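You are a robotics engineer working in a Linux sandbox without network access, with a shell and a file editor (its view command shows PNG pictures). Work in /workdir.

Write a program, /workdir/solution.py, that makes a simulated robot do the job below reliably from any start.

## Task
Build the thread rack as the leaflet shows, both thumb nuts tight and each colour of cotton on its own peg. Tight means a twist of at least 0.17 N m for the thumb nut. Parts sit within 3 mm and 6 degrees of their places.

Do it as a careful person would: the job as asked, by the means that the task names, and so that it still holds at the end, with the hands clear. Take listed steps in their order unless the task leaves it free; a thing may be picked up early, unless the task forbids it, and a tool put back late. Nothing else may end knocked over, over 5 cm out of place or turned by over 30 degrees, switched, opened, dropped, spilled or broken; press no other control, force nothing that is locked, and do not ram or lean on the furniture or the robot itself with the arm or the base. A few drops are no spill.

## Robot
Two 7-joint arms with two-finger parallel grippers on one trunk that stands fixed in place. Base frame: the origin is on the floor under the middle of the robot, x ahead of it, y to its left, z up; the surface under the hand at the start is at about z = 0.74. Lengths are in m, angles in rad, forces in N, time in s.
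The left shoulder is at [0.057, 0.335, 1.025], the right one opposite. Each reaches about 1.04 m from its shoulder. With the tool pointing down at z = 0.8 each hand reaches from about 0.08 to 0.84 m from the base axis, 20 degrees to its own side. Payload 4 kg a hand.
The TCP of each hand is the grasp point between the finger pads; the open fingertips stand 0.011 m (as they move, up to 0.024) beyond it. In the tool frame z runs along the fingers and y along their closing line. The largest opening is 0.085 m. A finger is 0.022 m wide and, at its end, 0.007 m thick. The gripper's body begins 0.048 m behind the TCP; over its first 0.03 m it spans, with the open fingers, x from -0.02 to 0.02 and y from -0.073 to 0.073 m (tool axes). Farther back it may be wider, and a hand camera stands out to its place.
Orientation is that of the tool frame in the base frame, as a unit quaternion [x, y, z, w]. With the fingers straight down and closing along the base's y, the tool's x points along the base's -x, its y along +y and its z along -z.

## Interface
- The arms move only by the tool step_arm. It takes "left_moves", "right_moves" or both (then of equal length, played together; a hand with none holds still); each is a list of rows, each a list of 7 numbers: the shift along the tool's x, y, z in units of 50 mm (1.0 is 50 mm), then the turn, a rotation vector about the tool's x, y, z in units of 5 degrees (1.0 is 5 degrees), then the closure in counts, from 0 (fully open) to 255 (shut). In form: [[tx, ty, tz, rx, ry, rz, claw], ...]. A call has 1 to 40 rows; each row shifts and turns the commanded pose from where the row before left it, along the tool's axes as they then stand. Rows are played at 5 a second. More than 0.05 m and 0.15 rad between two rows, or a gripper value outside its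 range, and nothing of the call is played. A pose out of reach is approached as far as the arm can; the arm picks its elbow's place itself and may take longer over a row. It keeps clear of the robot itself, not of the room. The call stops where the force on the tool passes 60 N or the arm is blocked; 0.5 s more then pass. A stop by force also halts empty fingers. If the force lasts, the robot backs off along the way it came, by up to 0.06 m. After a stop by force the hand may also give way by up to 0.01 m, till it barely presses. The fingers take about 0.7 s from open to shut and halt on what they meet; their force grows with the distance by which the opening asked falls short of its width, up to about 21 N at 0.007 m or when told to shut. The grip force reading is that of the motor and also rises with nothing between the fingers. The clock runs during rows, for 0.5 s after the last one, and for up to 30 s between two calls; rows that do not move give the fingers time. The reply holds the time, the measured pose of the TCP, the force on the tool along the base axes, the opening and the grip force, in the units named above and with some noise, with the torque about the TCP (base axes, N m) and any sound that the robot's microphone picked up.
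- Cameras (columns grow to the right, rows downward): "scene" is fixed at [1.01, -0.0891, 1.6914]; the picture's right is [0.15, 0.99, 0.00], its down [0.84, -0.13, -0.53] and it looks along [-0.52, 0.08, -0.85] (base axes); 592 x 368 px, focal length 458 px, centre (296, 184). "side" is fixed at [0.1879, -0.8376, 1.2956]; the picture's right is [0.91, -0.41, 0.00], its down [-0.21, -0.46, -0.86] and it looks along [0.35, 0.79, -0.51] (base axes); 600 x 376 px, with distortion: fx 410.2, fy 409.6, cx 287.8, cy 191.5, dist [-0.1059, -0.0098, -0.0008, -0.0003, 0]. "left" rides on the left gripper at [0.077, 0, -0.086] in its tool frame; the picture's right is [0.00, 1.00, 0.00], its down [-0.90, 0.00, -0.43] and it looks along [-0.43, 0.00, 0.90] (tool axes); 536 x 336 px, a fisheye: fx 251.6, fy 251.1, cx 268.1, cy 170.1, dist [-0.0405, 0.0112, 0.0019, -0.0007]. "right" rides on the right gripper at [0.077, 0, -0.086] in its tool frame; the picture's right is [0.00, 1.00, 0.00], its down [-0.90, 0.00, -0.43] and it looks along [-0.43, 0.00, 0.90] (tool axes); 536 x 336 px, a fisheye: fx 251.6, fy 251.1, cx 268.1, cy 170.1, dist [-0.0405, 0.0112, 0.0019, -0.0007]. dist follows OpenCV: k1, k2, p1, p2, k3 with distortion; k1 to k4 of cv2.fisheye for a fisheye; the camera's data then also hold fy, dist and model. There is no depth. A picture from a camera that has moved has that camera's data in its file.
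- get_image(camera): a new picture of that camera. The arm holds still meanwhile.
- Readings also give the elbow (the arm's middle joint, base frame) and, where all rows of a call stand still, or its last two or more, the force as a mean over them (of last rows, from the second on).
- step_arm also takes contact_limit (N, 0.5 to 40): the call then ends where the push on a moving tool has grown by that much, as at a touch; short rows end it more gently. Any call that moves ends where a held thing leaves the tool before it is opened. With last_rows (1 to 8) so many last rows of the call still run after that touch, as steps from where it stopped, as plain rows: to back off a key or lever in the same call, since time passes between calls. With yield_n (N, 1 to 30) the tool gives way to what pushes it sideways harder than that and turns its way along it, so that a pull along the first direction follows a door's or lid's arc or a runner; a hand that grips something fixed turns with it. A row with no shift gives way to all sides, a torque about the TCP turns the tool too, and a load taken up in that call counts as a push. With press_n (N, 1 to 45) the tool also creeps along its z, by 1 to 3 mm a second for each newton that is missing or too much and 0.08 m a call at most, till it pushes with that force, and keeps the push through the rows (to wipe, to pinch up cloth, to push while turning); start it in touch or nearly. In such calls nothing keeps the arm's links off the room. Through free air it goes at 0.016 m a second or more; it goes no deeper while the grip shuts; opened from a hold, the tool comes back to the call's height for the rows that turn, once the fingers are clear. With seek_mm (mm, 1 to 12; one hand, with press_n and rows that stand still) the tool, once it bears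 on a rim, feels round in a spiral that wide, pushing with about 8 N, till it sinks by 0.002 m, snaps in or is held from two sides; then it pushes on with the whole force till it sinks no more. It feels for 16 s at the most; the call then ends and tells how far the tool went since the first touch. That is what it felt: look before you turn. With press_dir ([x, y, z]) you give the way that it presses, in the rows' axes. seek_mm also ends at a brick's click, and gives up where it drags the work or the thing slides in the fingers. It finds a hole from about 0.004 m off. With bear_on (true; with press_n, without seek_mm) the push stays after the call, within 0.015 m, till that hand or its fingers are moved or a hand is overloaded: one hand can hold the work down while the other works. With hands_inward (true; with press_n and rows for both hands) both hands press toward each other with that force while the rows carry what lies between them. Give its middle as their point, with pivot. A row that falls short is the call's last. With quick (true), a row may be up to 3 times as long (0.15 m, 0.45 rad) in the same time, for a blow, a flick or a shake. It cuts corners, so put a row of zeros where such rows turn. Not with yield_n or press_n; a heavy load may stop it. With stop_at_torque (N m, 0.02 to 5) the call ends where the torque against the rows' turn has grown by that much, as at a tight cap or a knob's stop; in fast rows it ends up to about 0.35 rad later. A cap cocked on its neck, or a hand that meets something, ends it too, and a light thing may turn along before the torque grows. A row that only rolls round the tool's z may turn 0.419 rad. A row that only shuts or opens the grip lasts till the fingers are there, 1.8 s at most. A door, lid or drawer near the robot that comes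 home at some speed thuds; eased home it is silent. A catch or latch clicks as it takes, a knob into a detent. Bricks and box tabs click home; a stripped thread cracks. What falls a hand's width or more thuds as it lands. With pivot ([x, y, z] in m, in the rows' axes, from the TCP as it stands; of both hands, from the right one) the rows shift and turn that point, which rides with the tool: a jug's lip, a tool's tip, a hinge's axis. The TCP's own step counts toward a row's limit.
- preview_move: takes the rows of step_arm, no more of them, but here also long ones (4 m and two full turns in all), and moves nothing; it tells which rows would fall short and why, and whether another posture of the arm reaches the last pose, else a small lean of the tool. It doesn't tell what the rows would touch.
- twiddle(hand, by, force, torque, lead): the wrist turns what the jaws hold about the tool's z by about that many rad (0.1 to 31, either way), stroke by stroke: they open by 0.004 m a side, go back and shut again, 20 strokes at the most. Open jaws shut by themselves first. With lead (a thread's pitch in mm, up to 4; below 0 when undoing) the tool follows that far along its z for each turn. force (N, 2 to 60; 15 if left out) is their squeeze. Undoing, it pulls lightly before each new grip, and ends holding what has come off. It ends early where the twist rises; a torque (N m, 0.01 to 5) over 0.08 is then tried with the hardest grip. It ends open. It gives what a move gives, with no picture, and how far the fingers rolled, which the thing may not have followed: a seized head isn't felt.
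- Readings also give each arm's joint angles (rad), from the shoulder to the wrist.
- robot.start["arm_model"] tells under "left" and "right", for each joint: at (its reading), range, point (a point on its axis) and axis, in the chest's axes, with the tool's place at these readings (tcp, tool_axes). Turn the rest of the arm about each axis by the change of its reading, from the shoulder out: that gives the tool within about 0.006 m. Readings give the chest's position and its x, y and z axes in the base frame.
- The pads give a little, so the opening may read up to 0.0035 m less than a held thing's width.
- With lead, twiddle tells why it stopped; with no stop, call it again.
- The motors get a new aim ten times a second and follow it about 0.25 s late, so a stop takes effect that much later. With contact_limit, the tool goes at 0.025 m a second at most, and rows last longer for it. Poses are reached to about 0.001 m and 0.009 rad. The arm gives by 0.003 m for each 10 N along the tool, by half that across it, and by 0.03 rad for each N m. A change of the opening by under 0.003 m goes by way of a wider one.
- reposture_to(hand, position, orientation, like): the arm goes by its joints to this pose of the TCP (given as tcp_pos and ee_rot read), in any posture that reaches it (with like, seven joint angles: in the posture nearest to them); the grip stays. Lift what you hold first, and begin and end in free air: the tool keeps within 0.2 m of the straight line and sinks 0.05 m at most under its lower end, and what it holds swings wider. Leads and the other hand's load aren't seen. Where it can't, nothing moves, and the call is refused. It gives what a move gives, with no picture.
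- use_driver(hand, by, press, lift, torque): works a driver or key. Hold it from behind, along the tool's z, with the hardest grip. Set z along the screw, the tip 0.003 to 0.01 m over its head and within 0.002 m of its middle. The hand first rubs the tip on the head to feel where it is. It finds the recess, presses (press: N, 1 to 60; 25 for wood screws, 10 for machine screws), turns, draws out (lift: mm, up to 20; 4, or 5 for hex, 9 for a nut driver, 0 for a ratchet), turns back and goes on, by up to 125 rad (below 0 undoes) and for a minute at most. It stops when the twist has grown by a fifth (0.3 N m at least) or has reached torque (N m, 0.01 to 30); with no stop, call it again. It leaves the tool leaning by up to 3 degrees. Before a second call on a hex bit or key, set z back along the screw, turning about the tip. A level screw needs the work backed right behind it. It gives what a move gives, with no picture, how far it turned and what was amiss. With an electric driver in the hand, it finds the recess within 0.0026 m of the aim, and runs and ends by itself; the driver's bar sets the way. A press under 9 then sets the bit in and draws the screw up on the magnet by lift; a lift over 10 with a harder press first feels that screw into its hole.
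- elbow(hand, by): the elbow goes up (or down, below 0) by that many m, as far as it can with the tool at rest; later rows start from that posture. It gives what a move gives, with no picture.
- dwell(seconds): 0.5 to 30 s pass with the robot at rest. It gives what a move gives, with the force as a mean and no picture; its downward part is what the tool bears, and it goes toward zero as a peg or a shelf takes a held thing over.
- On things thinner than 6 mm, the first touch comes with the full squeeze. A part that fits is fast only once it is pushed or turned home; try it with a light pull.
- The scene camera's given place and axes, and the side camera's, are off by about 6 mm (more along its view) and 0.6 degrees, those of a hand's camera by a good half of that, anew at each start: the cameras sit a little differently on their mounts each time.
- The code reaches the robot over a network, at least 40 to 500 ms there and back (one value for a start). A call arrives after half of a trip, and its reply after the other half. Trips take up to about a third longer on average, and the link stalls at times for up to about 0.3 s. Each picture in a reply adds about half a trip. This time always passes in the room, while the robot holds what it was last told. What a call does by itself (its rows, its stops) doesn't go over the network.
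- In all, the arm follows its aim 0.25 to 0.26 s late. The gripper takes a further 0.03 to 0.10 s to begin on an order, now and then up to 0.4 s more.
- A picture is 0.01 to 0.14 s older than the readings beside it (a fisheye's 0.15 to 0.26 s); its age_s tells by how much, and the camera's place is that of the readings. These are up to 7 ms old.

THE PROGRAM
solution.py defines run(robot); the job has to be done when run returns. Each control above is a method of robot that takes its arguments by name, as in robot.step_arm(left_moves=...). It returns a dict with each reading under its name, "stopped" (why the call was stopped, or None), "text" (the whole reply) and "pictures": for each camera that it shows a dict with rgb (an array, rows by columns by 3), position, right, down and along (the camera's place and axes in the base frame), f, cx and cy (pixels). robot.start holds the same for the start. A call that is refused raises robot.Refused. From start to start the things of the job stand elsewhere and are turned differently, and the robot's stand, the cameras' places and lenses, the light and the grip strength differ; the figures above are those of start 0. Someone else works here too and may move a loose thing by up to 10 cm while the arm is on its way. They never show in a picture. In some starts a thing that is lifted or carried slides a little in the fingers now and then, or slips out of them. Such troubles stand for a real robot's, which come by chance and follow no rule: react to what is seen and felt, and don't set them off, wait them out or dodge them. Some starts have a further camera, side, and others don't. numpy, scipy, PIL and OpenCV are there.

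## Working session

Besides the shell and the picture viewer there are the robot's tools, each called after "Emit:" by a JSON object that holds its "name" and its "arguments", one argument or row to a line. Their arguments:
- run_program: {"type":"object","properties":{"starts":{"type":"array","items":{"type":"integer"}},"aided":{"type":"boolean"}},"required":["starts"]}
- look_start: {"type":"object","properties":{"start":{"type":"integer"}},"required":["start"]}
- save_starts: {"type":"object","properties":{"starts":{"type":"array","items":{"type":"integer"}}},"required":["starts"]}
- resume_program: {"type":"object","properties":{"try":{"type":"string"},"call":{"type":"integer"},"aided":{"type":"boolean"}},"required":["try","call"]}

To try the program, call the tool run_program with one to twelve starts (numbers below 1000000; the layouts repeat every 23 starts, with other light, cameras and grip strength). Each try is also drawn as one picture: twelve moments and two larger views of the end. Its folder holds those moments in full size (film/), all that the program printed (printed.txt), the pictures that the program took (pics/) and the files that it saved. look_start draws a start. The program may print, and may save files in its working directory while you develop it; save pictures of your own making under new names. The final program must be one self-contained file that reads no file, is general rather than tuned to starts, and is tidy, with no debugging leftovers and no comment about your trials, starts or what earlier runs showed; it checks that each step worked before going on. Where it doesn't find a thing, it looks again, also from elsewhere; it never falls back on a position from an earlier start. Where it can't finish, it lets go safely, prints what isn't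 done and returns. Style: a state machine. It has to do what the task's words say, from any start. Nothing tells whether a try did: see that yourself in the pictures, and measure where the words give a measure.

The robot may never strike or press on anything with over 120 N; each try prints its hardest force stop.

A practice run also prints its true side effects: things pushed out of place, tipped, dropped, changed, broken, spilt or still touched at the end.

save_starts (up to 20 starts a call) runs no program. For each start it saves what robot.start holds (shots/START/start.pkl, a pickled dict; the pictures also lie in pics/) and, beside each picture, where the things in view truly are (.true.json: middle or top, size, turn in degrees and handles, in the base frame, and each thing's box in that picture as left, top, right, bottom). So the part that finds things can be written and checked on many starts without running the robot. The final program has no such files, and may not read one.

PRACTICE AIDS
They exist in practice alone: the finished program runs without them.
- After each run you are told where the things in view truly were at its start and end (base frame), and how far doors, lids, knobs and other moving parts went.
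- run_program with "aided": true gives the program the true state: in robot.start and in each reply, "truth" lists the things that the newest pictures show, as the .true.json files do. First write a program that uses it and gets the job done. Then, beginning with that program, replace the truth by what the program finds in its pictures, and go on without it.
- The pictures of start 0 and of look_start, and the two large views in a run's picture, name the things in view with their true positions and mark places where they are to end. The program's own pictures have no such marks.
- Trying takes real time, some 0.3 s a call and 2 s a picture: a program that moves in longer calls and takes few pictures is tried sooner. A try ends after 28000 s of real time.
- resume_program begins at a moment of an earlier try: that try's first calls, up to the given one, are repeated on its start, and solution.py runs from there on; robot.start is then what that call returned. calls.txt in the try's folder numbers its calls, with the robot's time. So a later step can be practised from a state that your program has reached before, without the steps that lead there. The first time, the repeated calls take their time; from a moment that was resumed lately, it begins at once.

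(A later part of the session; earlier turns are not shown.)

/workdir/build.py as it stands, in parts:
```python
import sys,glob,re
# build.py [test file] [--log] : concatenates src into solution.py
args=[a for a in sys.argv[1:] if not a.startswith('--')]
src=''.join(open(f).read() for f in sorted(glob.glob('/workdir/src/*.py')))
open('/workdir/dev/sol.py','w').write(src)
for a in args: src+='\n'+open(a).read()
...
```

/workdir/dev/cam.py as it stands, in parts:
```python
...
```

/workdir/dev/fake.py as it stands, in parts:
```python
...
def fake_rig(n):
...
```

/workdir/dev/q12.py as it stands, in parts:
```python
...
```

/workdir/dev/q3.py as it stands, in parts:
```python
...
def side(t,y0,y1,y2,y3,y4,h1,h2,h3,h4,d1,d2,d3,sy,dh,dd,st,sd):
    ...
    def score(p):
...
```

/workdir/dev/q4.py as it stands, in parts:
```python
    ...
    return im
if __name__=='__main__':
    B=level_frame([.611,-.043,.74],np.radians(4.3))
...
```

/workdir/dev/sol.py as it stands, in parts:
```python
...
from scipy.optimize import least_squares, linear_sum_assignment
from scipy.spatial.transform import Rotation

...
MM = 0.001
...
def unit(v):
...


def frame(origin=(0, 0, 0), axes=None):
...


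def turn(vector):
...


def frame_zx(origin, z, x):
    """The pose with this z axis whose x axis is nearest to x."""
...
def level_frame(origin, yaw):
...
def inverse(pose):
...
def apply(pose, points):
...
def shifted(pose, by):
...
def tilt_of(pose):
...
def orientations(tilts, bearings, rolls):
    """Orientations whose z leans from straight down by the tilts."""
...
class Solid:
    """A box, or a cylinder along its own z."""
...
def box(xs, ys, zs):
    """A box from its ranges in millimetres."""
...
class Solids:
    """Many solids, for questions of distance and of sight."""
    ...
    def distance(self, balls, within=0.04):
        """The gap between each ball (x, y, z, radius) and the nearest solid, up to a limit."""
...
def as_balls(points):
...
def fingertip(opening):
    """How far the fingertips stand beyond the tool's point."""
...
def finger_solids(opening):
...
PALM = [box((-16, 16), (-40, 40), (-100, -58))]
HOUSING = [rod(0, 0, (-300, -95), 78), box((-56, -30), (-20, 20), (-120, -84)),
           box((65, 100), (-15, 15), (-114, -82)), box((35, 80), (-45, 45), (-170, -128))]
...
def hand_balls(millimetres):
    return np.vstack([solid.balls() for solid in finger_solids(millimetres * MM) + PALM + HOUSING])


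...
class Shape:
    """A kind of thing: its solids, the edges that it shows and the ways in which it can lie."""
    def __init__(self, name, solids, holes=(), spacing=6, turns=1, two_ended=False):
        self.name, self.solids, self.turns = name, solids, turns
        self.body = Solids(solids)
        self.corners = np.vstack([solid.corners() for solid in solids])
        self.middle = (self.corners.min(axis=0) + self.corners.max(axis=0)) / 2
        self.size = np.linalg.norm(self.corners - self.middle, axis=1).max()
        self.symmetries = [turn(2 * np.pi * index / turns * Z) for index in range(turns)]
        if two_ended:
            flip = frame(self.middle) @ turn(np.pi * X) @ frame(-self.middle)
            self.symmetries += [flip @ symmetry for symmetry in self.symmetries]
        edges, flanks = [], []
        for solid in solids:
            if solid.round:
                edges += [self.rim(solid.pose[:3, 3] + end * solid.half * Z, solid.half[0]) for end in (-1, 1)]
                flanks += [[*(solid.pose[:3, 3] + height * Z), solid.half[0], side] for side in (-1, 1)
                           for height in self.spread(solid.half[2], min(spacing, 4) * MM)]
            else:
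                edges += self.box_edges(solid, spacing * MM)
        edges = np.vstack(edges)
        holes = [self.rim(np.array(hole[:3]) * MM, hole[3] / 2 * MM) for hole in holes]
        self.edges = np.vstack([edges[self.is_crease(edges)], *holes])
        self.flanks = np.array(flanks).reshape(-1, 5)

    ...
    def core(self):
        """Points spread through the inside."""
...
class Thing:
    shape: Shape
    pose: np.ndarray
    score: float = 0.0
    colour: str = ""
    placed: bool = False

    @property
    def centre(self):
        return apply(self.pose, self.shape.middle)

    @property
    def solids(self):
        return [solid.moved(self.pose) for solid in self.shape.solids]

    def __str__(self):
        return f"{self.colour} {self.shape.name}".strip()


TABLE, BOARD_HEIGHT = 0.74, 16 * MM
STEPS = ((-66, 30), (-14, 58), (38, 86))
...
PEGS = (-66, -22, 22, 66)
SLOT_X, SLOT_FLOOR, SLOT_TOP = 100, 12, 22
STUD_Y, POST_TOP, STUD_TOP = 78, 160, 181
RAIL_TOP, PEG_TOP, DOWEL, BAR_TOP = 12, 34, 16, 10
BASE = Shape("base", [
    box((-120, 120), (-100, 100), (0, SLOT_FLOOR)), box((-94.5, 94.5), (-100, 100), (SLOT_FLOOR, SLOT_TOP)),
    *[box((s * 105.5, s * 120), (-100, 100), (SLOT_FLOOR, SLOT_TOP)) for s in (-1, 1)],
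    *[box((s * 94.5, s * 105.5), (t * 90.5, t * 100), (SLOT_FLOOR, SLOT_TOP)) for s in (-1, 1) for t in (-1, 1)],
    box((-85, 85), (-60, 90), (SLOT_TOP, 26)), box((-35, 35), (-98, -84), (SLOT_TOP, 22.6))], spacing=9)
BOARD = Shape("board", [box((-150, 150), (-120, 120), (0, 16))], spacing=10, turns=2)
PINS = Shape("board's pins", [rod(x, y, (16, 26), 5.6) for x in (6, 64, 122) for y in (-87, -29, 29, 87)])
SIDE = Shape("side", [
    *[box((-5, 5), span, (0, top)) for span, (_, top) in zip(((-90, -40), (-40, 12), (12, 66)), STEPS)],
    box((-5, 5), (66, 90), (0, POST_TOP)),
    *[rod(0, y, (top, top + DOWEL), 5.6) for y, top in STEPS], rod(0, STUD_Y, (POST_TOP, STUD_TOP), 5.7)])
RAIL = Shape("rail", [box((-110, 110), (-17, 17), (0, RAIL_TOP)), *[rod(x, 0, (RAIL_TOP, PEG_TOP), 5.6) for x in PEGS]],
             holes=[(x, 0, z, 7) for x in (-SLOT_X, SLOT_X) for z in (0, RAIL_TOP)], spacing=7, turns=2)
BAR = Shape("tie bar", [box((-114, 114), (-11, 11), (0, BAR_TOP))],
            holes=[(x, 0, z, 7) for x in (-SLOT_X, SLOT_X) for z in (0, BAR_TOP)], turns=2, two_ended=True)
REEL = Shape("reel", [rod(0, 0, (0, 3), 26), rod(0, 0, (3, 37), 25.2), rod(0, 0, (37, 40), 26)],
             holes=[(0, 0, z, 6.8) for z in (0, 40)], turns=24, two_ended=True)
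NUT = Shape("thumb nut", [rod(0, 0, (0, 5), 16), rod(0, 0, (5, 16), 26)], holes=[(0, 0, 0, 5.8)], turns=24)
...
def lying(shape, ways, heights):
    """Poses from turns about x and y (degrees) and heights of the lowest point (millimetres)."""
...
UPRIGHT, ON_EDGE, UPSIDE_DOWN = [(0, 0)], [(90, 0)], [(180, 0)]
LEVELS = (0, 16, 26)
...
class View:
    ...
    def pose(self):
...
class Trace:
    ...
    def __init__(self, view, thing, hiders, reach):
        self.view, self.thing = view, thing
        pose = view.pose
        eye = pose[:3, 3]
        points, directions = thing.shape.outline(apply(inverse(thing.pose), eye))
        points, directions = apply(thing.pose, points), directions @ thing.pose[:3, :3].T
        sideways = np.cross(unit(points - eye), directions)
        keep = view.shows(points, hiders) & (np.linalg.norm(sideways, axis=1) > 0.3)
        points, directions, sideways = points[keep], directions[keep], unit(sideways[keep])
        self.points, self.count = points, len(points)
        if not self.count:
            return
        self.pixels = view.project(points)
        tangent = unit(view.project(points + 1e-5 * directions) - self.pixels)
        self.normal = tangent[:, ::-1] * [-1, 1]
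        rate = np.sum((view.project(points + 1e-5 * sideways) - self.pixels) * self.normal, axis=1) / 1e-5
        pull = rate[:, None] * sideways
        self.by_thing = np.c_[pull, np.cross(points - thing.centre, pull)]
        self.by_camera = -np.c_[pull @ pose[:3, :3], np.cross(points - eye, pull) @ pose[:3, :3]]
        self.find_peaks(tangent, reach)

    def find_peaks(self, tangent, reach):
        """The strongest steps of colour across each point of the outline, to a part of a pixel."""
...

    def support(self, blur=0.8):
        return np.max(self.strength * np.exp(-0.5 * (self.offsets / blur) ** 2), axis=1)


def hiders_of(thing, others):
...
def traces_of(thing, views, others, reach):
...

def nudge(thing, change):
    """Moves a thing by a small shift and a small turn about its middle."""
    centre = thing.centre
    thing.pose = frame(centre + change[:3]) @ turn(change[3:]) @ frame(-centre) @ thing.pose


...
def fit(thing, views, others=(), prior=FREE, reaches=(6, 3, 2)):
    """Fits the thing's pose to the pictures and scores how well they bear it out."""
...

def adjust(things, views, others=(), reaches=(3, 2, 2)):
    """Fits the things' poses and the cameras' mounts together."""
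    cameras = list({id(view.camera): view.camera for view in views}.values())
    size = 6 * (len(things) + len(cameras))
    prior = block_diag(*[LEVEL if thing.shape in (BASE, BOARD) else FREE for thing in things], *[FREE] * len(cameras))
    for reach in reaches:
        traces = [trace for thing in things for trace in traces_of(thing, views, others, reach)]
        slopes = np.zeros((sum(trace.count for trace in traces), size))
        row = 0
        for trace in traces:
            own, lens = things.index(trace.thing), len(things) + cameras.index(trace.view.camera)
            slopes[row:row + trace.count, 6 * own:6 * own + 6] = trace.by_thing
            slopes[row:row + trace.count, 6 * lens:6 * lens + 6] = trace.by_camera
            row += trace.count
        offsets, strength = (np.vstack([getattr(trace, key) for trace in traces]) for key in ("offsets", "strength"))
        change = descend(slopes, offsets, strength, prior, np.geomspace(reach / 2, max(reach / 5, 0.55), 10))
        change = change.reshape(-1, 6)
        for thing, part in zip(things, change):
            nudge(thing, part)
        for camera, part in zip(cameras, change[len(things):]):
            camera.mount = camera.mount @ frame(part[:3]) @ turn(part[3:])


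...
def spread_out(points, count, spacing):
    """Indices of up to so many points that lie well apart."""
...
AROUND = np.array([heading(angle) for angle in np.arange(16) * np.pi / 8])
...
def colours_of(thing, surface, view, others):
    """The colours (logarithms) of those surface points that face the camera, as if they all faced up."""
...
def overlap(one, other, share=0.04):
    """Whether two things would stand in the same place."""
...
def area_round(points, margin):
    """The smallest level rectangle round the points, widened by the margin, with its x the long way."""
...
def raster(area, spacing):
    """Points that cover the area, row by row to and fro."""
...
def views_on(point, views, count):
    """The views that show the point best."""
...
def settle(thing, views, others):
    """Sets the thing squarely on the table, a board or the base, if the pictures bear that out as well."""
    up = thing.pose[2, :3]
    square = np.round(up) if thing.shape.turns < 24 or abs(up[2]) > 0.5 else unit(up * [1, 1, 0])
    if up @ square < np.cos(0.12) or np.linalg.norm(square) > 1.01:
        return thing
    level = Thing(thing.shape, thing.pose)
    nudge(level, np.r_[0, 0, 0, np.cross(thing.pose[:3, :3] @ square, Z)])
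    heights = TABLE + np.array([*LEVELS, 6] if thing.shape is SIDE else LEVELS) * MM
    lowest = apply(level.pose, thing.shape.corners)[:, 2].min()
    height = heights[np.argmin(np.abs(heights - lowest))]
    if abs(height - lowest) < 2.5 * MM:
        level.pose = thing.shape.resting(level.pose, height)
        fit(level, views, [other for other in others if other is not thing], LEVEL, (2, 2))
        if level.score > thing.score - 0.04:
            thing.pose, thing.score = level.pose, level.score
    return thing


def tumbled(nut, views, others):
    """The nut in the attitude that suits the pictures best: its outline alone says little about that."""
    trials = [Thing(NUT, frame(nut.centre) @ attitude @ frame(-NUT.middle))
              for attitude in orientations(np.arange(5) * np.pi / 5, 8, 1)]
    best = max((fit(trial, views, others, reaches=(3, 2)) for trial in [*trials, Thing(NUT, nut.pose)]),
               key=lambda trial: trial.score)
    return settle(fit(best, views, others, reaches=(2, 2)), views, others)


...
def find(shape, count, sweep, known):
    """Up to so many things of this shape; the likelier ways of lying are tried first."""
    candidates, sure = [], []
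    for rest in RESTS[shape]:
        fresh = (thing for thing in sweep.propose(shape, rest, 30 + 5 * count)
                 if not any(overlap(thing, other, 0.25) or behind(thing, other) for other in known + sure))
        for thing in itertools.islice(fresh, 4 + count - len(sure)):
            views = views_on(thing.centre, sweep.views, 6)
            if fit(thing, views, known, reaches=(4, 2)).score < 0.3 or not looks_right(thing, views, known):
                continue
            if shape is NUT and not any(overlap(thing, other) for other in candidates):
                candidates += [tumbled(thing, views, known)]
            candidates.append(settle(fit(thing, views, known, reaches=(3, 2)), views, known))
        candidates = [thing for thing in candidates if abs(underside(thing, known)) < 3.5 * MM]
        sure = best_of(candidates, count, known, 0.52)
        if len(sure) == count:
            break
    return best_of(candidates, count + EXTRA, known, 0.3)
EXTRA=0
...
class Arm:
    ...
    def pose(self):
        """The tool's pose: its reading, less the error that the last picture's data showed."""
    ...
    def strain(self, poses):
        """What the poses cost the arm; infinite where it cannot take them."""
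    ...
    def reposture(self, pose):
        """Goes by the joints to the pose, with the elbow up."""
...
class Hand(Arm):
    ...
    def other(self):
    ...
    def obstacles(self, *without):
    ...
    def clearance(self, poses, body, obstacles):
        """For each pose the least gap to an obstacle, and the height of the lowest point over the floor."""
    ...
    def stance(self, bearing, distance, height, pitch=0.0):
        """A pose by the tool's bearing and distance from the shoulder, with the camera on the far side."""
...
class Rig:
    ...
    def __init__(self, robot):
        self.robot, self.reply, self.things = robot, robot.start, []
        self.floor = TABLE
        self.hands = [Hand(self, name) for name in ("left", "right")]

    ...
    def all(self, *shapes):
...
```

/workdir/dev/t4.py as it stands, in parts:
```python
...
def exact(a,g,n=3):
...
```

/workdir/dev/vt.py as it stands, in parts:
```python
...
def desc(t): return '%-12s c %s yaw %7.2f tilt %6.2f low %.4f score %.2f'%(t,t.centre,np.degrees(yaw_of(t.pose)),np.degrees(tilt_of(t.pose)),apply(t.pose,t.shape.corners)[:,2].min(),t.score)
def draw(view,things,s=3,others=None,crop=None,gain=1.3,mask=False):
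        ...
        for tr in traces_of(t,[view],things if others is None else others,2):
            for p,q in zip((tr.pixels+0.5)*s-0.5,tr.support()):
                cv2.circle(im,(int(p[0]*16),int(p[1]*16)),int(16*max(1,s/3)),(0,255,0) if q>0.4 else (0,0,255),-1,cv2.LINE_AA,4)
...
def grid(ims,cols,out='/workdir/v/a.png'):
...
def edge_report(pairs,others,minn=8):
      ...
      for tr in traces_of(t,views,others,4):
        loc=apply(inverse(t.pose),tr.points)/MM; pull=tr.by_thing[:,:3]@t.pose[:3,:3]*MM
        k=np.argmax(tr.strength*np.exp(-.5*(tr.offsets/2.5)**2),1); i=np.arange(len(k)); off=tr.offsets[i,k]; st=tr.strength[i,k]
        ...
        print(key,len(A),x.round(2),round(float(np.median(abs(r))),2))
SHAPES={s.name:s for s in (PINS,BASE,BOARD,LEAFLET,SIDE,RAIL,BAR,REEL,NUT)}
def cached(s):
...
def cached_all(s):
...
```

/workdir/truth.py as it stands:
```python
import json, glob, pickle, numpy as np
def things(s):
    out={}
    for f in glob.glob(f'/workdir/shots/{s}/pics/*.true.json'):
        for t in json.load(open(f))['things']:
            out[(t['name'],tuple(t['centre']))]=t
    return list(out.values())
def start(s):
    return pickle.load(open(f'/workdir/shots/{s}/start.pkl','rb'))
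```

```bash
cd /workdir/dev; cat > q14.py <<'EOF'
from vt import *
c,V,K=cached_all(4); n=K[-1]; vs=views_on(n.centre,V,7); ims=[]
T=[fit(Thing(NUT,frame(n.centre)@a@frame(-NUT.middle)),vs[:6],K[:-1],reaches=(3,2,2)) for a in orientations(np.arange(6)*np.pi/5,8,1)]
T.sort(key=lambda t:-t.score)
for t in T[:12]: print(desc(t),t.pose[:3,2])
for t in (n,[t for t in T if t.pose[2,2]<0][0]):
    ims+=[draw(v,[t],6,others=K[:-1],crop=(n.centre,22),gain=1.2) for v in vs]
print([ (unit(v.pose[:3,3]-n.centre)).round(2) for v in vs])
grid(ims,7)
EOF
python3 q14.py
```

```text
thumb nut    c [ 0.5397 -0.0169  0.7518] yaw -103.15 tilt  49.63 low 0.7402 score 0.49 [-0.4968  0.5776  0.6477]
thumb nut    c [ 0.537  -0.0138  0.7555] yaw -170.34 tilt 130.73 low 0.7407 score 0.47 [ 0.5017 -0.568  -0.6525]
thumb nut    c [ 0.5388 -0.0152  0.7505] yaw  -89.52 tilt  12.74 low 0.7410 score 0.45 [-0.1829 -0.1231  0.9754]
thumb nut    c [ 0.5388 -0.0152  0.7505] yaw   -0.85 tilt  12.74 low 0.7410 score 0.45 [-0.1829 -0.1231  0.9754]
thumb nut    c [ 0.5388 -0.0152  0.7505] yaw  -89.52 tilt  12.74 low 0.7410 score 0.45 [-0.1829 -0.1231  0.9754]
thumb nut    c [ 0.5388 -0.0152  0.7505] yaw   90.48 tilt  12.74 low 0.7410 score 0.45 [-0.1829 -0.1231  0.9754]
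thumb nut    c [ 0.5388 -0.0152  0.7505] yaw   -0.85 tilt  12.74 low 0.7410 score 0.45 [-0.1829 -0.1231  0.9754]
thumb nut    c [ 0.5388 -0.0152  0.7505] yaw  179.15 tilt  12.74 low 0.7410 score 0.45 [-0.1829 -0.1231  0.9754]
thumb nut    c [ 0.5388 -0.0152  0.7505] yaw   90.48 tilt  12.74 low 0.7410 score 0.45 [-0.1829 -0.1231  0.9754]
thumb nut    c [ 0.5388 -0.0152  0.7505] yaw  179.15 tilt  12.74 low 0.7410 score 0.45 [-0.1829 -0.1231  0.9754]
thumb nut    c [ 0.5383 -0.0165  0.7516] yaw  177.33 tilt  23.84 low 0.7411 score 0.43 [0.0936 0.3932 0.9147]
thumb nut    c [ 0.5395 -0.0149  0.7511] yaw   89.80 tilt  21.98 low 0.7407 score 0.42 [-0.32   -0.1943  0.9273]
[array([-0.3 , -0.22,  0.93]), array([0.13, 0.31, 0.94]), array([0.19, 0.65, 0.74]), array([ 0.12, -0.52,  0.84]), array([ 0.15, -0.06,  0.99]), array([-0.05, -0.27,  0.96]), array([ 0.23, -0.68,  0.7 ])]
```

View /workdir/v/a.png

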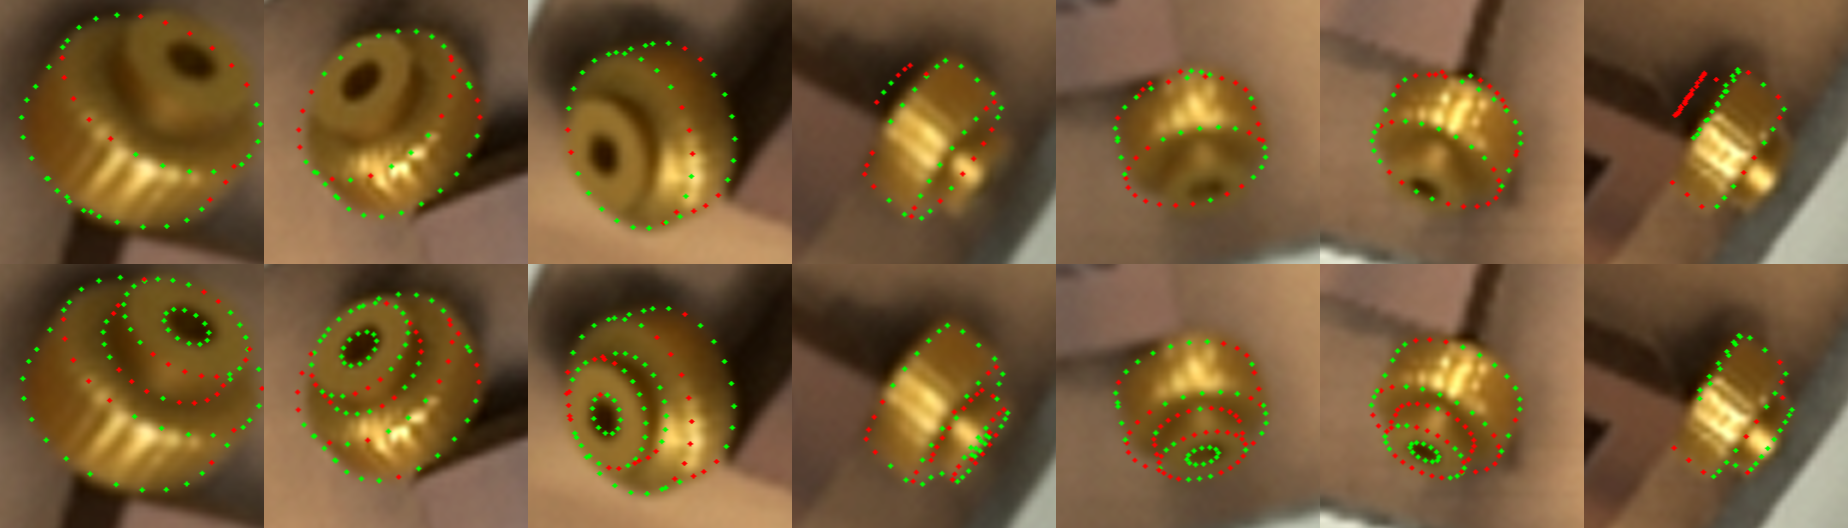

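```bash
cd /workdir
python3 - <<'EOF'
s=open('build.py').read()
s=s.replace("open('/workdir/dev/sol.py'","if '--log' not in sys.argv: src=''.join(l for l in src.splitlines(True) if not l.rstrip().endswith('# DBG'))\nopen('/workdir/dev/sol.py'")
open('build.py','w').write(s)

s=open('src/34_finding.py').read()
s=s.replace('''               key=lambda trial: trial.score)
    return settle(fit(best, views, others, reaches=(2, 2)), views, others)
''','''               key=lambda trial: trial.score + 0.2 * hollow(trial, views, others))
    return settle(fit(best, views, others, reaches=(2, 2)), views, others)
''')
s=s.replace('''def tumbled(''','''def hollow(nut, views, others):
    """From 1 where the nut's hole shows dark as it should to -1 where it does not; 0 where it faces away."""
    contrasts = []
    for view in views:
        hole, collar = (colours_of(nut, np.c_[radius * MM * AROUND, np.tile(-Z, (16, 1))], view, others)
                        for radius in (1, 5.5))
        if len(hole) and len(collar):
            contrasts.append(np.median(collar) - np.median(hole))
    return np.clip(np.median(contrasts) / 0.2 - 1, -1, 1) if contrasts else 0.0


def tumbled(''')
s=s.replace('''            if shape is NUT and not any(overlap(thing, other) for other in candidates):
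                candidates += [tumbled(thing, views, known)]
            candidates.append(settle(fit(thing, views, known, reaches=(3, 2)), views, known))
''','''            if shape is not NUT:
                candidates.append(settle(fit(thing, views, known, reaches=(3, 2)), views, known))
            elif not any(overlap(thing, other) for other in candidates):
                candidates.append(tumbled(thing, views, known))
''')
s=s.replace("known, 0.52)","known, 0.42 if shape is NUT else 0.52)").replace("count + EXTRA","count").replace("EXTRA=0\n","")
open('src/34_finding.py','w').write(s)

s=open('src/30_vision.py').read()
old=s[s.index("def nudge("):s.index("def adjust(")]
new='''def nudge(things, centre, change):
    """Moves things by a small shift and a small turn about the centre."""
    for thing in things:
        thing.pose = frame(centre + change[:3]) @ turn(change[3:]) @ frame(-centre) @ thing.pose


def descend(slopes, traces, prior, so_far, reach):
    """The change that draws the outlines on to the edges, which are weighed ever more sharply; and its score."""
    offsets, strength = np.vstack([trace.offsets for trace in traces]), np.vstack([trace.strength for trace in traces])
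    change = np.zeros(slopes.shape[1])
    for blur in np.geomspace(reach / 2, max(reach / 5, 0.55), 10):
        belief = strength * np.exp(-0.5 * ((offsets - (slopes @ change)[:, None]) / blur) ** 2)
        belief /= (belief.sum(axis=1, keepdims=True) + 0.15) * max(blur, 1.0) ** 2
        change = np.linalg.solve(slopes.T @ (slopes * belief.sum(axis=1, keepdims=True)) + prior,
                                 slopes.T @ np.sum(belief * offsets, axis=1) - prior @ so_far)
    support = strength * np.exp(-0.5 * ((offsets - (slopes @ change)[:, None]) / 0.8) ** 2)
    return change, float(support.max(axis=1).sum() / (len(support) + 10))


def leeway(millimetres, radians, pose=np.eye(4), centre=None):
    """A prior that allows such shifts along, and turns about, the pose's axes; for changes about the centre."""
    lever = np.zeros(3) if centre is None else pose[:3, 3] - centre
    to_own = np.kron(np.eye(2), pose[:3, :3].T) @ np.block([[np.eye(3), np.cross(np.eye(3), lever).T],
                                                            [np.zeros((3, 3)), np.eye(3)]])
    return to_own.T @ np.diag(1 / np.r_[np.array(millimetres) * MM, radians] ** 2) @ to_own


FREE = leeway((10, 10, 10), (0.3, 0.3, 0.3))
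LEVEL = leeway((10, 10, 1e-3), (1e-5, 1e-5, 0.3))


def fit(thing, views, others=(), prior=FREE, reaches=(6, 3, 2), riders=()):
    """Fits the thing's pose, with what rides on it, to the pictures, and scores how well they bear it out."""
    so_far, thing.score, thing.seen = np.zeros(6), 0.0, 0
    for reach in reaches:
        traces = [trace for part in (thing, *riders) for trace in traces_of(part, views, others, reach)]
        if not traces:
            break
        centre = thing.centre
        slopes = np.vstack([trace.by_thing(centre) for trace in traces])
        change, thing.score = descend(slopes, traces, prior, so_far, reach)
        nudge((thing, *riders), centre, change)
        so_far, thing.seen = so_far + change, len(slopes)
    return thing


'''
s=s.replace(old,new)
s=s.replace('''        pull = rate[:, None] * sideways
        self.by_thing = np.c_[pull, np.cross(points - thing.centre, pull)]
        self.by_camera = -np.c_[pull @ pose[:3, :3], np.cross(points - eye, pull) @ pose[:3, :3]]
        self.find_peaks(tangent, reach)
''','''        self.pull = rate[:, None] * sideways
        self.find_peaks(tangent, reach)

    def by_thing(self, centre):
        """How far each point moves in the picture as the thing shifts, or turns about the centre."""
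        return np.c_[self.pull, np.cross(self.points - centre, self.pull)]

    def by_camera(self):
        pose = self.view.pose
        return -self.by_thing(pose[:3, 3]) @ np.kron(np.eye(2), pose[:3, :3])
''')
s=s.replace("= trace.by_thing\n","= trace.by_thing(trace.thing.centre)\n").replace("= trace.by_camera\n","= trace.by_camera()\n")
old=s[s.index("        offsets, strength = (np.vstack([getattr(trace, key) for trace in traces]) for key in (\"offsets\", \"strength\"))"):s.index("        for camera, part in zip")]
s=s.replace(old,'''        change = descend(slopes, traces, prior, np.zeros(size), reach)[0].reshape(-1, 6)
        for thing, part in zip(things, change):
            nudge([thing], thing.centre, part)
''')
s=s.replace('''
    def support(self, blur=0.8):
        return np.max(self.strength * np.exp(-0.5 * (self.offsets / blur) ** 2), axis=1)
''','')
open('src/30_vision.py','w').write(s)
s=open('src/34_finding.py').read()
s=s.replace("nudge(level, np.r_","nudge([level], level.centre, np.r_"); open('src/34_finding.py','w').write(s)
s=open('src/20_parts.py').read()
s=s.replace('''    colour: str = ""
    placed: bool = False
''','''    seen: int = 0
    colour: str = ""
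    placed: bool = False
''')
s=s.replace('''        if two_ended:
            flip''','''        if two_ended:
            flip''').replace("        edges, flanks = [], []\n","        self.symmetries = np.array(self.symmetries)\n        edges, flanks = [], []\n")
s=s.replace('''PINS = Shape(''','''SLOTTED = Shape("slotted board", [
    box((-150, 150), (-120, 120), (0, 6)), *[box((-150, 150), (t * 90.5, t * 120), (6, 16)) for t in (-1, 1)],
    *[box(span, (-90.5, 90.5), (6, 16)) for span in ((-150, 62), (73, 119), (130, 150))]], spacing=10)
PINS = Shape(''')
open('src/20_parts.py','w').write(s)
s=open('src/10_solids.py').read()
s=s.replace('''    return np.vstack([solid.balls() for solid in finger_solids(millimetres * MM) + PALM + HOUSING])
''','''    """Balls for the hand at this opening, with more to spare the farther they are from the fingertips."""
    balls = np.vstack([solid.balls() for solid in finger_solids(millimetres * MM) + PALM + HOUSING])
    balls[:, 3] += np.clip(-0.06 * balls[:, 2], 0, 5 * MM)
    return balls
''')
open('src/10_solids.py','w').write(s)
s=open('dev/vt.py').read()
s=s.replace("tr.support()","np.max(tr.strength*np.exp(-.5*(tr.offsets/.8)**2),axis=1)").replace("tr.by_thing[:,:3]","tr.pull").replace("(PINS,BASE","(SLOTTED,PINS,BASE")
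open('dev/vt.py','w').write(s)
EOF
cat > src/60_grasps.py <<'EOF'


# ---------------------------------------------------------------- choosing grasps

SLACK, HOVER = 9 * MM, 0.04


@dataclass
class Grips:
    """Ways to hold a shape: the tool's poses in its axes, its width between the pads, how poor each hold is."""
    poses: np.ndarray
    widths: np.ndarray
    costs: np.ndarray

    def __getitem__(self, chosen):
        return Grips(self.poses[chosen], self.widths[chosen], self.costs[chosen])


def pinches(shape, closing, width, faces, anchors, pitches, depths, asides=(0,), weight=0.1):
    """Holds across a pair of faces: the anchor lies so deep in the pads and so far aside of their middle."""
    tip, sideways = fingertip(width * MM), np.cross(closing, -Z)
    face = np.vstack([apply(solid.pose, list(itertools.product(*[Shape.spread(half, 1.5 * MM) for half in solid.half])))
                      for solid in faces])
    hand = hand_balls(int(width + 12))
    for anchor, pitch, depth, aside in itertools.product(anchors, pitches, depths, asides):
        pose = frame_zx(np.array(anchor) * MM, -Z, sideways) @ turn(np.radians(pitch) * Y) \
            @ frame((aside * MM, 0, depth * MM - tip))
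        local = (apply(inverse(pose), face + error * MM * sideways) for error in (-2, 2))
        patches = [points[(np.abs(points[:, 0]) < 10.5 * MM) & (np.abs(points[:, 2] - tip + 0.016) < 0.015)]
                   for points in local]
        if min(len(patch) for patch in patches) < 4:
            continue
        if shape.body.distance(np.c_[apply(pose, hand[:, :3]), hand[:, 3]]).min() < 3 * MM:
            continue
        spread = min(np.sqrt(patch.var(axis=0).sum()) for patch in patches)
        lever = np.linalg.norm((apply(pose, patches[0].mean(axis=0)) - shape.core.mean(axis=0))[:2])
        if lever * weight < 25 * spread:
            yield pose, width * MM, 6 * MM / spread + lever * (weight / 11 / spread + 8)


@functools.lru_cache(maxsize=None)
def grips_of(shape):
    def pitches(most):
        return range(-most, most + 1, 15)

    def plank(length, width, top):
        return pinches(shape, Y, width, [box((-length, length), (0, 0), (0, top))],
                       [(x, 0, top / 2) for x in (0, -22, 22, -44, 44, -70, 70)], pitches(60), range(-10, 7, 2), weight=0.6)

    if shape is REEL:
        holds = pinches(REEL, Y, 26, [box((0, 0), (0, 0), (0, 40))], [(0, 0, 28)], pitches(120), (1, 5, 9, 14), (-5, 0, 5))
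    elif shape is NUT:
        holds = pinches(NUT, Y, 26, [box((0, 0), (0, 0), (5, 16))], [(0, 0, 10.5)], pitches(180)[1:], (2, 4, 6, 9),
                        (-7, -3.5, 0, 3.5, 7))
    elif shape is RAIL:
        holds = plank(110, 34, RAIL_TOP)
    elif shape is BAR:
        holds = plank(114, 22, BAR_TOP)
    else:
        plates = [Solid(solid.pose, solid.half * [0, 1, 1]) for solid in SIDE.solids if not solid.round]
        anchors = [(0, -78, 24), (0, -55, 24), (0, -26, 46), (0, 0, 46), (0, 26, 72), (0, 78, 60), (0, 78, 140)]
        holds = [*pinches(SIDE, X, 10, plates, anchors, pitches(90), (2, 7, 14), weight=1.3),
                 *pinches(SIDE, Y, 24, [box((-5, 5), (78, 78), (104, 160))], [(0, 78, 135)], pitches(135),
                          (-6, -3, 0, 3, 10), weight=2.0)]
        holds += [(pose @ turn(np.pi * Z), width, cost) for pose, width, cost in holds]
    return Grips(*(np.array(column) for column in zip(*holds)))


def backed_off(poses, by=HOVER):
    """The poses drawn back as nearly upward as the plane of the pads allows."""
    closing, poses = poses[..., :3, 1], poses.copy()
    poses[..., :3, 3] += by * unit(Z - closing[..., 2:] * closing)
    return poses


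def awkwardness(hand, poses):
    """What it costs to work at the poses: the arm's strain, and the tool's lean."""
    flat = poses.reshape(-1, 4, 4)
    upward = flat[:, 2, :3]
    lean = 0.8 * (1 + upward[:, 2]) + 0.6 * np.maximum(-upward[:, 0], 0) + np.abs(upward[:, 1])
    cost = np.maximum(hand.strain(flat), hand.strain(backed_off(flat))) + lean
    return np.where(np.abs(upward[:, 1]) < 0.7, cost, np.inf).reshape(poses.shape[:-2])


def crowding(gaps):
    return np.where(gaps > MM, 3 * np.exp(-np.abs(gaps) / (2.5 * MM)) + 0.5 * np.exp(-np.abs(gaps) / 0.015), np.inf)


class Options:
    """The poses with which a hand could hold a thing at one place; their costs are made exact only as needed."""

    def __init__(self, hand, thing, pose, grips):
        self.hand, self.grips, self.obstacles = hand, grips, hand.obstacles(thing)
        self.poses = pose @ thing.shape.symmetries @ grips.poses[:, None]
        self.awkward = awkwardness(hand, self.poses)
        self.cost, self.exact = self.awkward.copy(), np.isinf(self.awkward)
        self.weigh(*np.nonzero(~self.exact), whole=False)

    def weigh(self, rows, columns, whole):
        for width in np.unique(self.grips.widths[rows]):
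            chosen = rows[self.grips.widths[rows] == width], columns[self.grips.widths[rows] == width]
            poses, body = self.poses[chosen], self.hand.body(width + SLACK)
            if whole:
                gaps = np.min([*self.hand.clearance(poses, body, self.obstacles),
                               *self.hand.clearance(backed_off(poses, HOVER / 2), body, self.obstacles)], axis=0)
            else:
                tips = body[(body[:, 2] > body[:, 2].max() - 1e-6)]
                gaps = np.minimum(*self.hand.clearance(poses, tips, self.obstacles))
            self.cost[chosen] = self.awkward[chosen] + crowding(gaps)
            self.exact[chosen] = whole | np.isinf(self.cost[chosen])

    def refine(self, rows):
        columns = np.argsort(self.cost[rows], axis=1)[:, :4]
        rows = np.broadcast_to(rows[:, None], columns.shape)
        vague = ~self.exact[rows, columns]
        self.weigh(rows[vague], columns[vague], whole=True)

    def best(self, row):
        return self.poses[row, self.cost[row].argmin()]


def agree(*options, count=1):
    """The cheapest grips that suit all the options: their indices and their costs."""
    while True:
        total = options[0].grips.costs + sum(option.cost.min(axis=1) for option in options)
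        order = np.argsort(total)[:count + 15]
        order = order[np.isfinite(total[order])]
        best = order[:count]
        if all(option.exact[best, option.cost[best].argmin(axis=1)].all() for option in options):
            return best, total[best]
        for option in options:
            option.refine(order)


@dataclass
class Move:
    """One carry of a thing: to its place in the rack, or to a stop on the way where it is taken anew."""
    cost: float
    hand: Hand
    thing: Thing
    grasp: np.ndarray
    width: float
    stop: np.ndarray = None


def carry(hand, thing, start, goal, grips):
    """The best way to carry the thing from one pose to another in one hold, or None."""
    taking, leaving = Options(hand, thing, start, grips), Options(hand, thing, goal, grips)
    for row, cost in zip(*agree(taking, leaving)):
        return Move(cost, hand, thing, taking.best(row), grips.widths[row])
    return None


def cheapest(moves):
    return min((move for move in moves if move), key=lambda move: move.cost, default=None)


def resting_places(rig, thing):
    """Poses in which the thing could be set down, well supported and clear of the others."""
    shape, others = thing.shape, [other for other in rig.things if other is not thing]
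    solids = Solids([solid for other in others for solid in other.solids])
    poses = []
    for rest in lying(shape, UPRIGHT + ON_EDGE * (shape is NUT), LEVELS):
        rest = shifted(rest, -apply(rest, shape.middle) * [1, 1, 0])
        level = apply(rest, shape.corners)[:, 2].min()
        outline = apply(rest, shape.edges[:, :3]) * [1, 1, 0]
        outline = outline[spread_out(outline, 24, 5 * MM)]
        outline = np.vstack([outline + 8 * MM * unit(outline), 0 * Z])
        turns = shape.turns if rest[2, 2] > 0.9 else 1
        places = np.array([level_frame(point * [1, 1, 0], yaw) for point in raster(rig.area, 0.04)
                           for yaw in np.arange(0, 2 * np.pi / turns - 0.01, np.pi / 6)])
        ground = (outline @ places[:, :3, :3].transpose(0, 2, 1) + places[:, None, :3, 3]).reshape(-1, 3)
        borne = rig.on_table(ground) if level < TABLE + MM else solids.distance(as_balls(ground + (level - MM) * Z)) < 0
        clear = solids.distance(np.c_[ground + (level + 6 * MM) * Z, np.full(len(ground), 5 * MM)]) > 0
        poses += list(places[(borne & clear).reshape(len(places), -1).all(axis=1)] @ rest)
    return np.array(poses).reshape(-1, 4, 4)


def ease(hand, shape, places, grips):
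    """For each place the least cost of holding the shape there in one of the grips, whatever is in the way."""
    if not len(grips.costs):
        return np.full(len(places), np.inf)
    symmetries = shape.symmetries[::3 if shape.turns > 2 else 1]
    return np.array([(awkwardness(hand, place @ symmetries @ grips.poses[:, None]).min(axis=1) + grips.costs).min()
                     for place in places])


def workable(hand, thing, pose):
    """A choice of the grips that work at this pose."""
    grips = grips_of(thing.shape)
    rows, _ = agree(Options(hand, thing, pose, grips), count=150)
    return grips[rows]


def by_way_of_a_stop(rig, thing, goal):
    """The best first move where the thing has to be set down and taken anew, or None."""
    places = resting_places(rig, thing)
    places = places[np.argsort(np.linalg.norm(places[:, :3, 3] - rig.all(BASE)[0].centre, axis=1))][:1200]
    places = places[::1 + len(places) // 300]
    taking, leaving = ({hand: workable(hand, thing, pose) for hand in rig.hands} for pose in (thing.pose, goal))
    promise = sum(np.minimum(np.min([ease(hand, thing.shape, places, grips[::1 + len(grips.costs) // 40])
                                     for hand, grips in choice.items()], axis=0), most)
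                  for choice, most in ((taking, np.inf), (leaving, 30)))
    moves = []
    for tried, index in enumerate(np.argsort(promise)[:60]):
        if np.isinf(promise[index]) or (tried >= 10 and any(move.cost < 30 for move in moves)):
            break
        first, second = (cheapest(carry(hand, thing, start, end, grips) for hand, grips in choice.items() if len(grips.costs))
                         for choice, start, end in ((taking, thing.pose, places[index]), (leaving, places[index], goal)))
        if first:
            first.stop = places[index]
            first.cost += second.cost if second else 30 + 10 * tilt_of(first.stop)
            moves.append(first)
    return cheapest(moves)


def plan(rig, things, goal):
    """The best first move that brings one of the things toward the goal, or None."""
    direct = cheapest(carry(hand, thing, thing.pose, goal, grips_of(thing.shape)) for thing in things for hand in rig.hands)
    if direct and direct.cost < 11:
        return direct
    return cheapest([direct, *(by_way_of_a_stop(rig, thing, goal) for thing in things)])
EOF
python3 - <<'EOF'
s=open('/workdir/src/50_motion.py').read()
s=s.replace("        self.floor = TABLE\n","        self.floor, self.area, self.ground = TABLE, None, None\n")
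s+='''
    def on_table(self, points):
        """Whether the points lie where the table is known to be: among the things that stood on it."""
        return self.ground.find_simplex(points[:, :2]) >= 0
'''
open('/workdir/src/50_motion.py','w').write(s)
s=open('/workdir/src/00_head.py').read()
s=s.replace("from scipy.spatial.transform","from scipy.spatial import Delaunay\nfrom scipy.spatial.transform")
open('/workdir/src/00_head.py','w').write(s)
EOF
cat > src/65_steps.py <<'EOF'


# ---------------------------------------------------------------- the leaflet's steps

# Where each kind of part meets the rack (own axes), and how far it slides on.
MATING = {SIDE: ([-0.09 * Y, 0.09 * Y], 10 * MM), RAIL: ([-0.1 * X, 0.1 * X], DOWEL * MM),
          REEL: ([0 * X], (PEG_TOP - RAIL_TOP) * MM), BAR: ([-0.1 * X, 0.1 * X], (STUD_TOP - POST_TOP) * MM),
          NUT: ([0 * X], (STUD_TOP - POST_TOP - BAR_TOP) * MM)}


@dataclass(eq=False)
class Step:
    """One part of the rack: it goes to a point (millimetres) of the part below, or midway between two."""
    name: str
    shape: Shape
    below: tuple = ()
    point: tuple = (0, 0, 0)
    colour: str = ""
    part: Thing = None
    done: bool = False
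    failures: int = 0

    @property
    def goal(self):
        poses = [step.part.pose @ frame(np.array(self.point) * MM) for step in self.below]
        if len(poses) == 1:
            return poses[0]
        left, right = (pose[:3, 3] for pose in poses)
        return frame_zx((left + right) / 2, Z, right - left)

    def matched(self, pose):
        """The same placing of the part, with its axes as near to the goal's as its symmetry allows."""
        poses = pose @ self.shape.symmetries
        return poses[np.argmax(np.einsum("nij,ij->n", poses[:, :3, :3], self.goal[:3, :3]))]

    def misses(self, pose):
        """By how much each mating point of the part at this pose misses its place."""
        points = MATING[self.shape][0]
        return apply(self.matched(pose), points) - apply(self.goal, points)

    def is_met_by(self, pose, distance=2.5 * MM):
        return np.linalg.norm(self.misses(pose), axis=1).max() < distance and tilt_of(self.matched(pose)) < 0.1


def leaflet_steps():
    base = Step("base", BASE)
    sides = [Step(f"{name} side", SIDE, (base,), (x, 0, SLOT_FLOOR)) for name, x in (("left", -SLOT_X), ("right", SLOT_X))]
    rails = [Step(f"{name} rail", RAIL, tuple(sides), (0, y, top)) for name, (y, top) in zip(("bottom", "middle", "top"), STEPS)]
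    rows = (("white", "grey", "brown", "black"), ("green", "teal", "blue", "purple"), ("red", "orange", "yellow", "pink"))
    reels = [Step(f"{colour} reel", REEL, (rail,), (x, 0, RAIL_TOP), colour)
             for rail, colours in zip(rails[::-1], rows) for colour, x in zip(colours, PEGS)]
    bar = Step("tie bar", BAR, tuple(sides), (0, STUD_Y, POST_TOP))
    nuts = [Step(f"{side.name.split()[0]} thumb nut", NUT, (side,), (0, STUD_Y, POST_TOP + BAR_TOP)) for side in sides]
    return [base, *sides, *rails, *reels, bar, *nuts]
EOF
python3 build.py --nosol; cd dev; cat > q16.py <<'EOF'
from fake import *
def setup(s):
    c,V,K=cached_all(s); rig=fake_rig(s); rig.things=K
    for h in rig.hands: h.reposture(h.stance(1.35*np.sign(h.shoulder[1]),.36,1.15))
    rig.area=area_round(np.vstack([apply(t.pose,t.shape.corners) for t in rig.all(BASE,BOARD)]),.05)
    rig.ground=Delaunay([t.centre[:2] for t in K]); return rig
if __name__=='__main__':
  t0=time.time(); print([(s.name,len(grips_of(s).costs)) for s in (REEL,NUT,RAIL,BAR,SIDE)],time.time()-t0)
  for s in map(int,sys.argv[1:]):
    rig=setup(s); S=leaflet_steps(); S[0].part=rig.all(BASE)[0]; out=[]; T0=time.time()
    for st in S[1:]:
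        for k in range(4):
            t0=time.time(); m=plan(rig,[t for t in rig.all(st.shape) if not t.placed and t.colour==st.colour],st.goal)
            if m is None: out.append(st.name+' NONE'); break
            out.append('%s %s %.1f p%.0f%s%s'%(st.name.replace(' reel',''),m.hand.name[0],m.cost,np.degrees(np.pi-tilt_of(m.grasp)),' (%.1fs)'%(time.time()-t0) if time.time()-t0>1 else '','' if m.stop is None else ' via%s t%.0f'%(m.stop[:3,3].round(2),np.degrees(tilt_of(m.stop)))))
            if m.stop is None: m.thing.pose=st.goal; m.thing.placed=True; st.part=m.thing; break
            m.thing.pose=m.stop
        if st.part is None: st.part=Thing(st.shape,st.goal)
    print(s,'%.0fs'%(time.time()-T0),' | '.join(out))
EOF
(python3 q12.py 1 4 5 7 | grep "nut\|wrong.*'" ; python3 q16.py 1 4 5 7) > o1.txt 2>&1 & (python3 q12.py 8 19 22 | grep "nut\|wrong.*'" ; python3 q16.py 8 19 22) > o2.txt 2>&1; wait; cat o1.txt o2.txt | tail -40
```

```text
thumb nut 2.8s 0.58(t0:256,195) 0.54(t0:480,86)
thumb nut 5.4s 0.51(t0:794,78) 0.48(t131:537,-13)
thumb nut 2.5s 0.65(t180:570,472) 0.57(t0:520,328)
thumb nut 3.7s 0.62(t0:461,-46) 0.58(t0:600,-111)
[('reel', 182), ('thumb nut', 382), ('rail', 409), ('tie bar', 397), ('side', 396)] 1.665708065032959
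1 17s left side l 3.1 p60 (3.8s) via[ 0.59 -0.04  0.74] t0 | left side r 0.8 p0 | right side l 4.6 p60 (1.8s) via[0.54 0.34 0.76] t0 | right side l 1.0 p0 | bottom rail r 1.8 p22 | middle rail r 2.7 p30 | top rail r 5.3 p45 | white l 1.4 p0 | grey l 1.4 p0 | brown l 1.5 p0 | black l 2.2 p15 | green r 3.5 p15 | teal r 2.2 p15 | blue l 2.6 p15 (1.0s) | purple l 1.9 p15 (1.1s) | red l 1.5 p15 | orange l 1.9 p15 | yellow l 1.9 p15 (1.2s) | pink l 2.1 p13 (1.9s) | tie bar l 1.6 p0 | left thumb nut r 3.1 p0 | right thumb nut l 3.8 p15
4 17s left side l 5.6 p60 | right side NONE | bottom rail r 1.7 p0 | middle rail r 3.2 p30 | top rail r 6.2 p45 | white r 1.5 p15 | grey l 1.7 p15 | brown l 1.8 p27 | black l 1.9 p30 | green r 1.4 p15 | teal r 1.9 p10 | blue r 1.8 p15 | purple r 1.8 p15 | red l 1.4 p3 | orange r 1.9 p15 | yellow r 1.7 p0 | pink l 2.6 p30 (2.0s) | tie bar l 4.0 p15 | left thumb nut l 4.0 p30 (1.3s) | right thumb nut r 9.1 p13 (6.3s) via[ 0.62 -0.22  0.75] t90 | right thumb nut r 3.9 p0
5 17s left side l 3.1 p60 | right side l 4.1 p60 | bottom rail l 1.4 p0 | middle rail l 4.6 p45 | top rail l 6.1 p45 | white l 1.3 p0 | grey l 1.6 p15 | brown l 1.5 p13 | black l 1.8 p30 | green l 3.9 p15 | teal l 2.0 p15 (1.0s) | blue l 2.0 p15 | purple r 2.0 p30 | red l 1.3 p0 | orange l 1.7 p0 | yellow l 1.9 p0 | pink r 1.8 p15 | tie bar l 3.6 p15 | left thumb nut l 3.2 p0 | right thumb nut NONE
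7 6s left side r 1.0 p0 | right side r 0.9 p0 | bottom rail r 1.5 p0 | middle rail r 1.4 p0 | top rail r 2.6 p15 | white r 1.3 p0 | grey r 1.8 p0 | brown r 1.3 p0 | black r 3.1 p30 | green r 2.2 p15 | teal r 1.9 p0 | blue r 3.0 p15 | purple r 1.6 p0 | red r 1.4 p0 | orange r 2.6 p15 | yellow r 2.3 p0 | pink r 1.5 p0 | tie bar r 1.6 p0 | left thumb nut r 3.1 p0 | right thumb nut r 3.1 p0
thumb nut 2.8s 0.59(t0:363,-126) 0.57(t0:561,-326)
thumb nut 4.3s 0.59(t0:304,-39) 0.58(t0:610,-426)
thumb nut 3.7s 0.63(t5:437,218) 0.52(t0:792,136)
[('reel', 182), ('thumb nut', 382), ('rail', 409), ('tie bar', 397), ('side', 396)] 1.714143991470337
8 9s left side r 1.0 p0 | right side r 0.8 p0 | bottom rail r 2.2 p0 | middle rail r 1.5 p0 | top rail r 1.4 p0 | white r 1.3 p0 | grey r 1.3 p0 | brown r 2.4 p30 | black r 1.3 p0 | green r 1.4 p0 | teal r 1.7 p0 | blue r 2.3 p15 | purple r 2.8 p30 | red l 1.6 p15 (1.0s) | orange r 4.2 p0 (1.0s) | yellow l 2.8 p30 | pink r 1.6 p0 | tie bar r 1.6 p0 | left thumb nut r 3.1 p0 | right thumb nut r 3.1 p0
19 9s left side r 1.0 p0 | right side r 1.0 p0 | bottom rail r 1.4 p0 | middle rail r 1.4 p0 | top rail r 2.2 p18 | white r 1.3 p2 | grey l 4.8 p30 | brown r 1.7 p15 | black r 1.3 p0 | green r 1.3 p0 | teal r 1.7 p0 | blue r 1.7 p0 | purple r 1.9 p15 | red l 2.5 p5 (1.0s) | orange l 2.4 p30 | yellow r 1.7 p0 | pink r 1.5 p0 | tie bar r 1.6 p0 | left thumb nut r 3.1 p0 | right thumb nut r 3.1 p0
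22 16s left side l 4.2 p60 | right side l 11.0 p45 (1.4s) via[ 0.92 -0.15  0.76] t0 | right side r 2.7 p75 | bottom rail r 2.7 p30 | middle rail r 3.6 p30 | top rail r 35.3 p45 (1.5s) via[ 0.84 -0.17  0.76] t0 | top rail r 34.1 p30 (1.3s) via[ 0.84 -0.17  0.76] t0 | top rail r 33.5 p15 (1.3s) via[ 0.84 -0.23  0.76] t0 | top rail r 33.3 p15 (1.4s) via[ 0.84 -0.23  0.76] t0 | white l 1.4 p15 | grey l 1.4 p15 | brown r 2.2 p33 | black l 2.1 p28 | green l 1.4 p0 | teal l 2.1 p4 | blue r 1.8 p18 | purple r 3.5 p24 (1.1s) | red r 1.3 p0 | orange r 1.7 p0 | yellow r 1.8 p0 | pink l 2.4 p30 | tie bar l 2.9 p15 | left thumb nut l 3.3 p5 | right thumb nut l 4.4 p45
```

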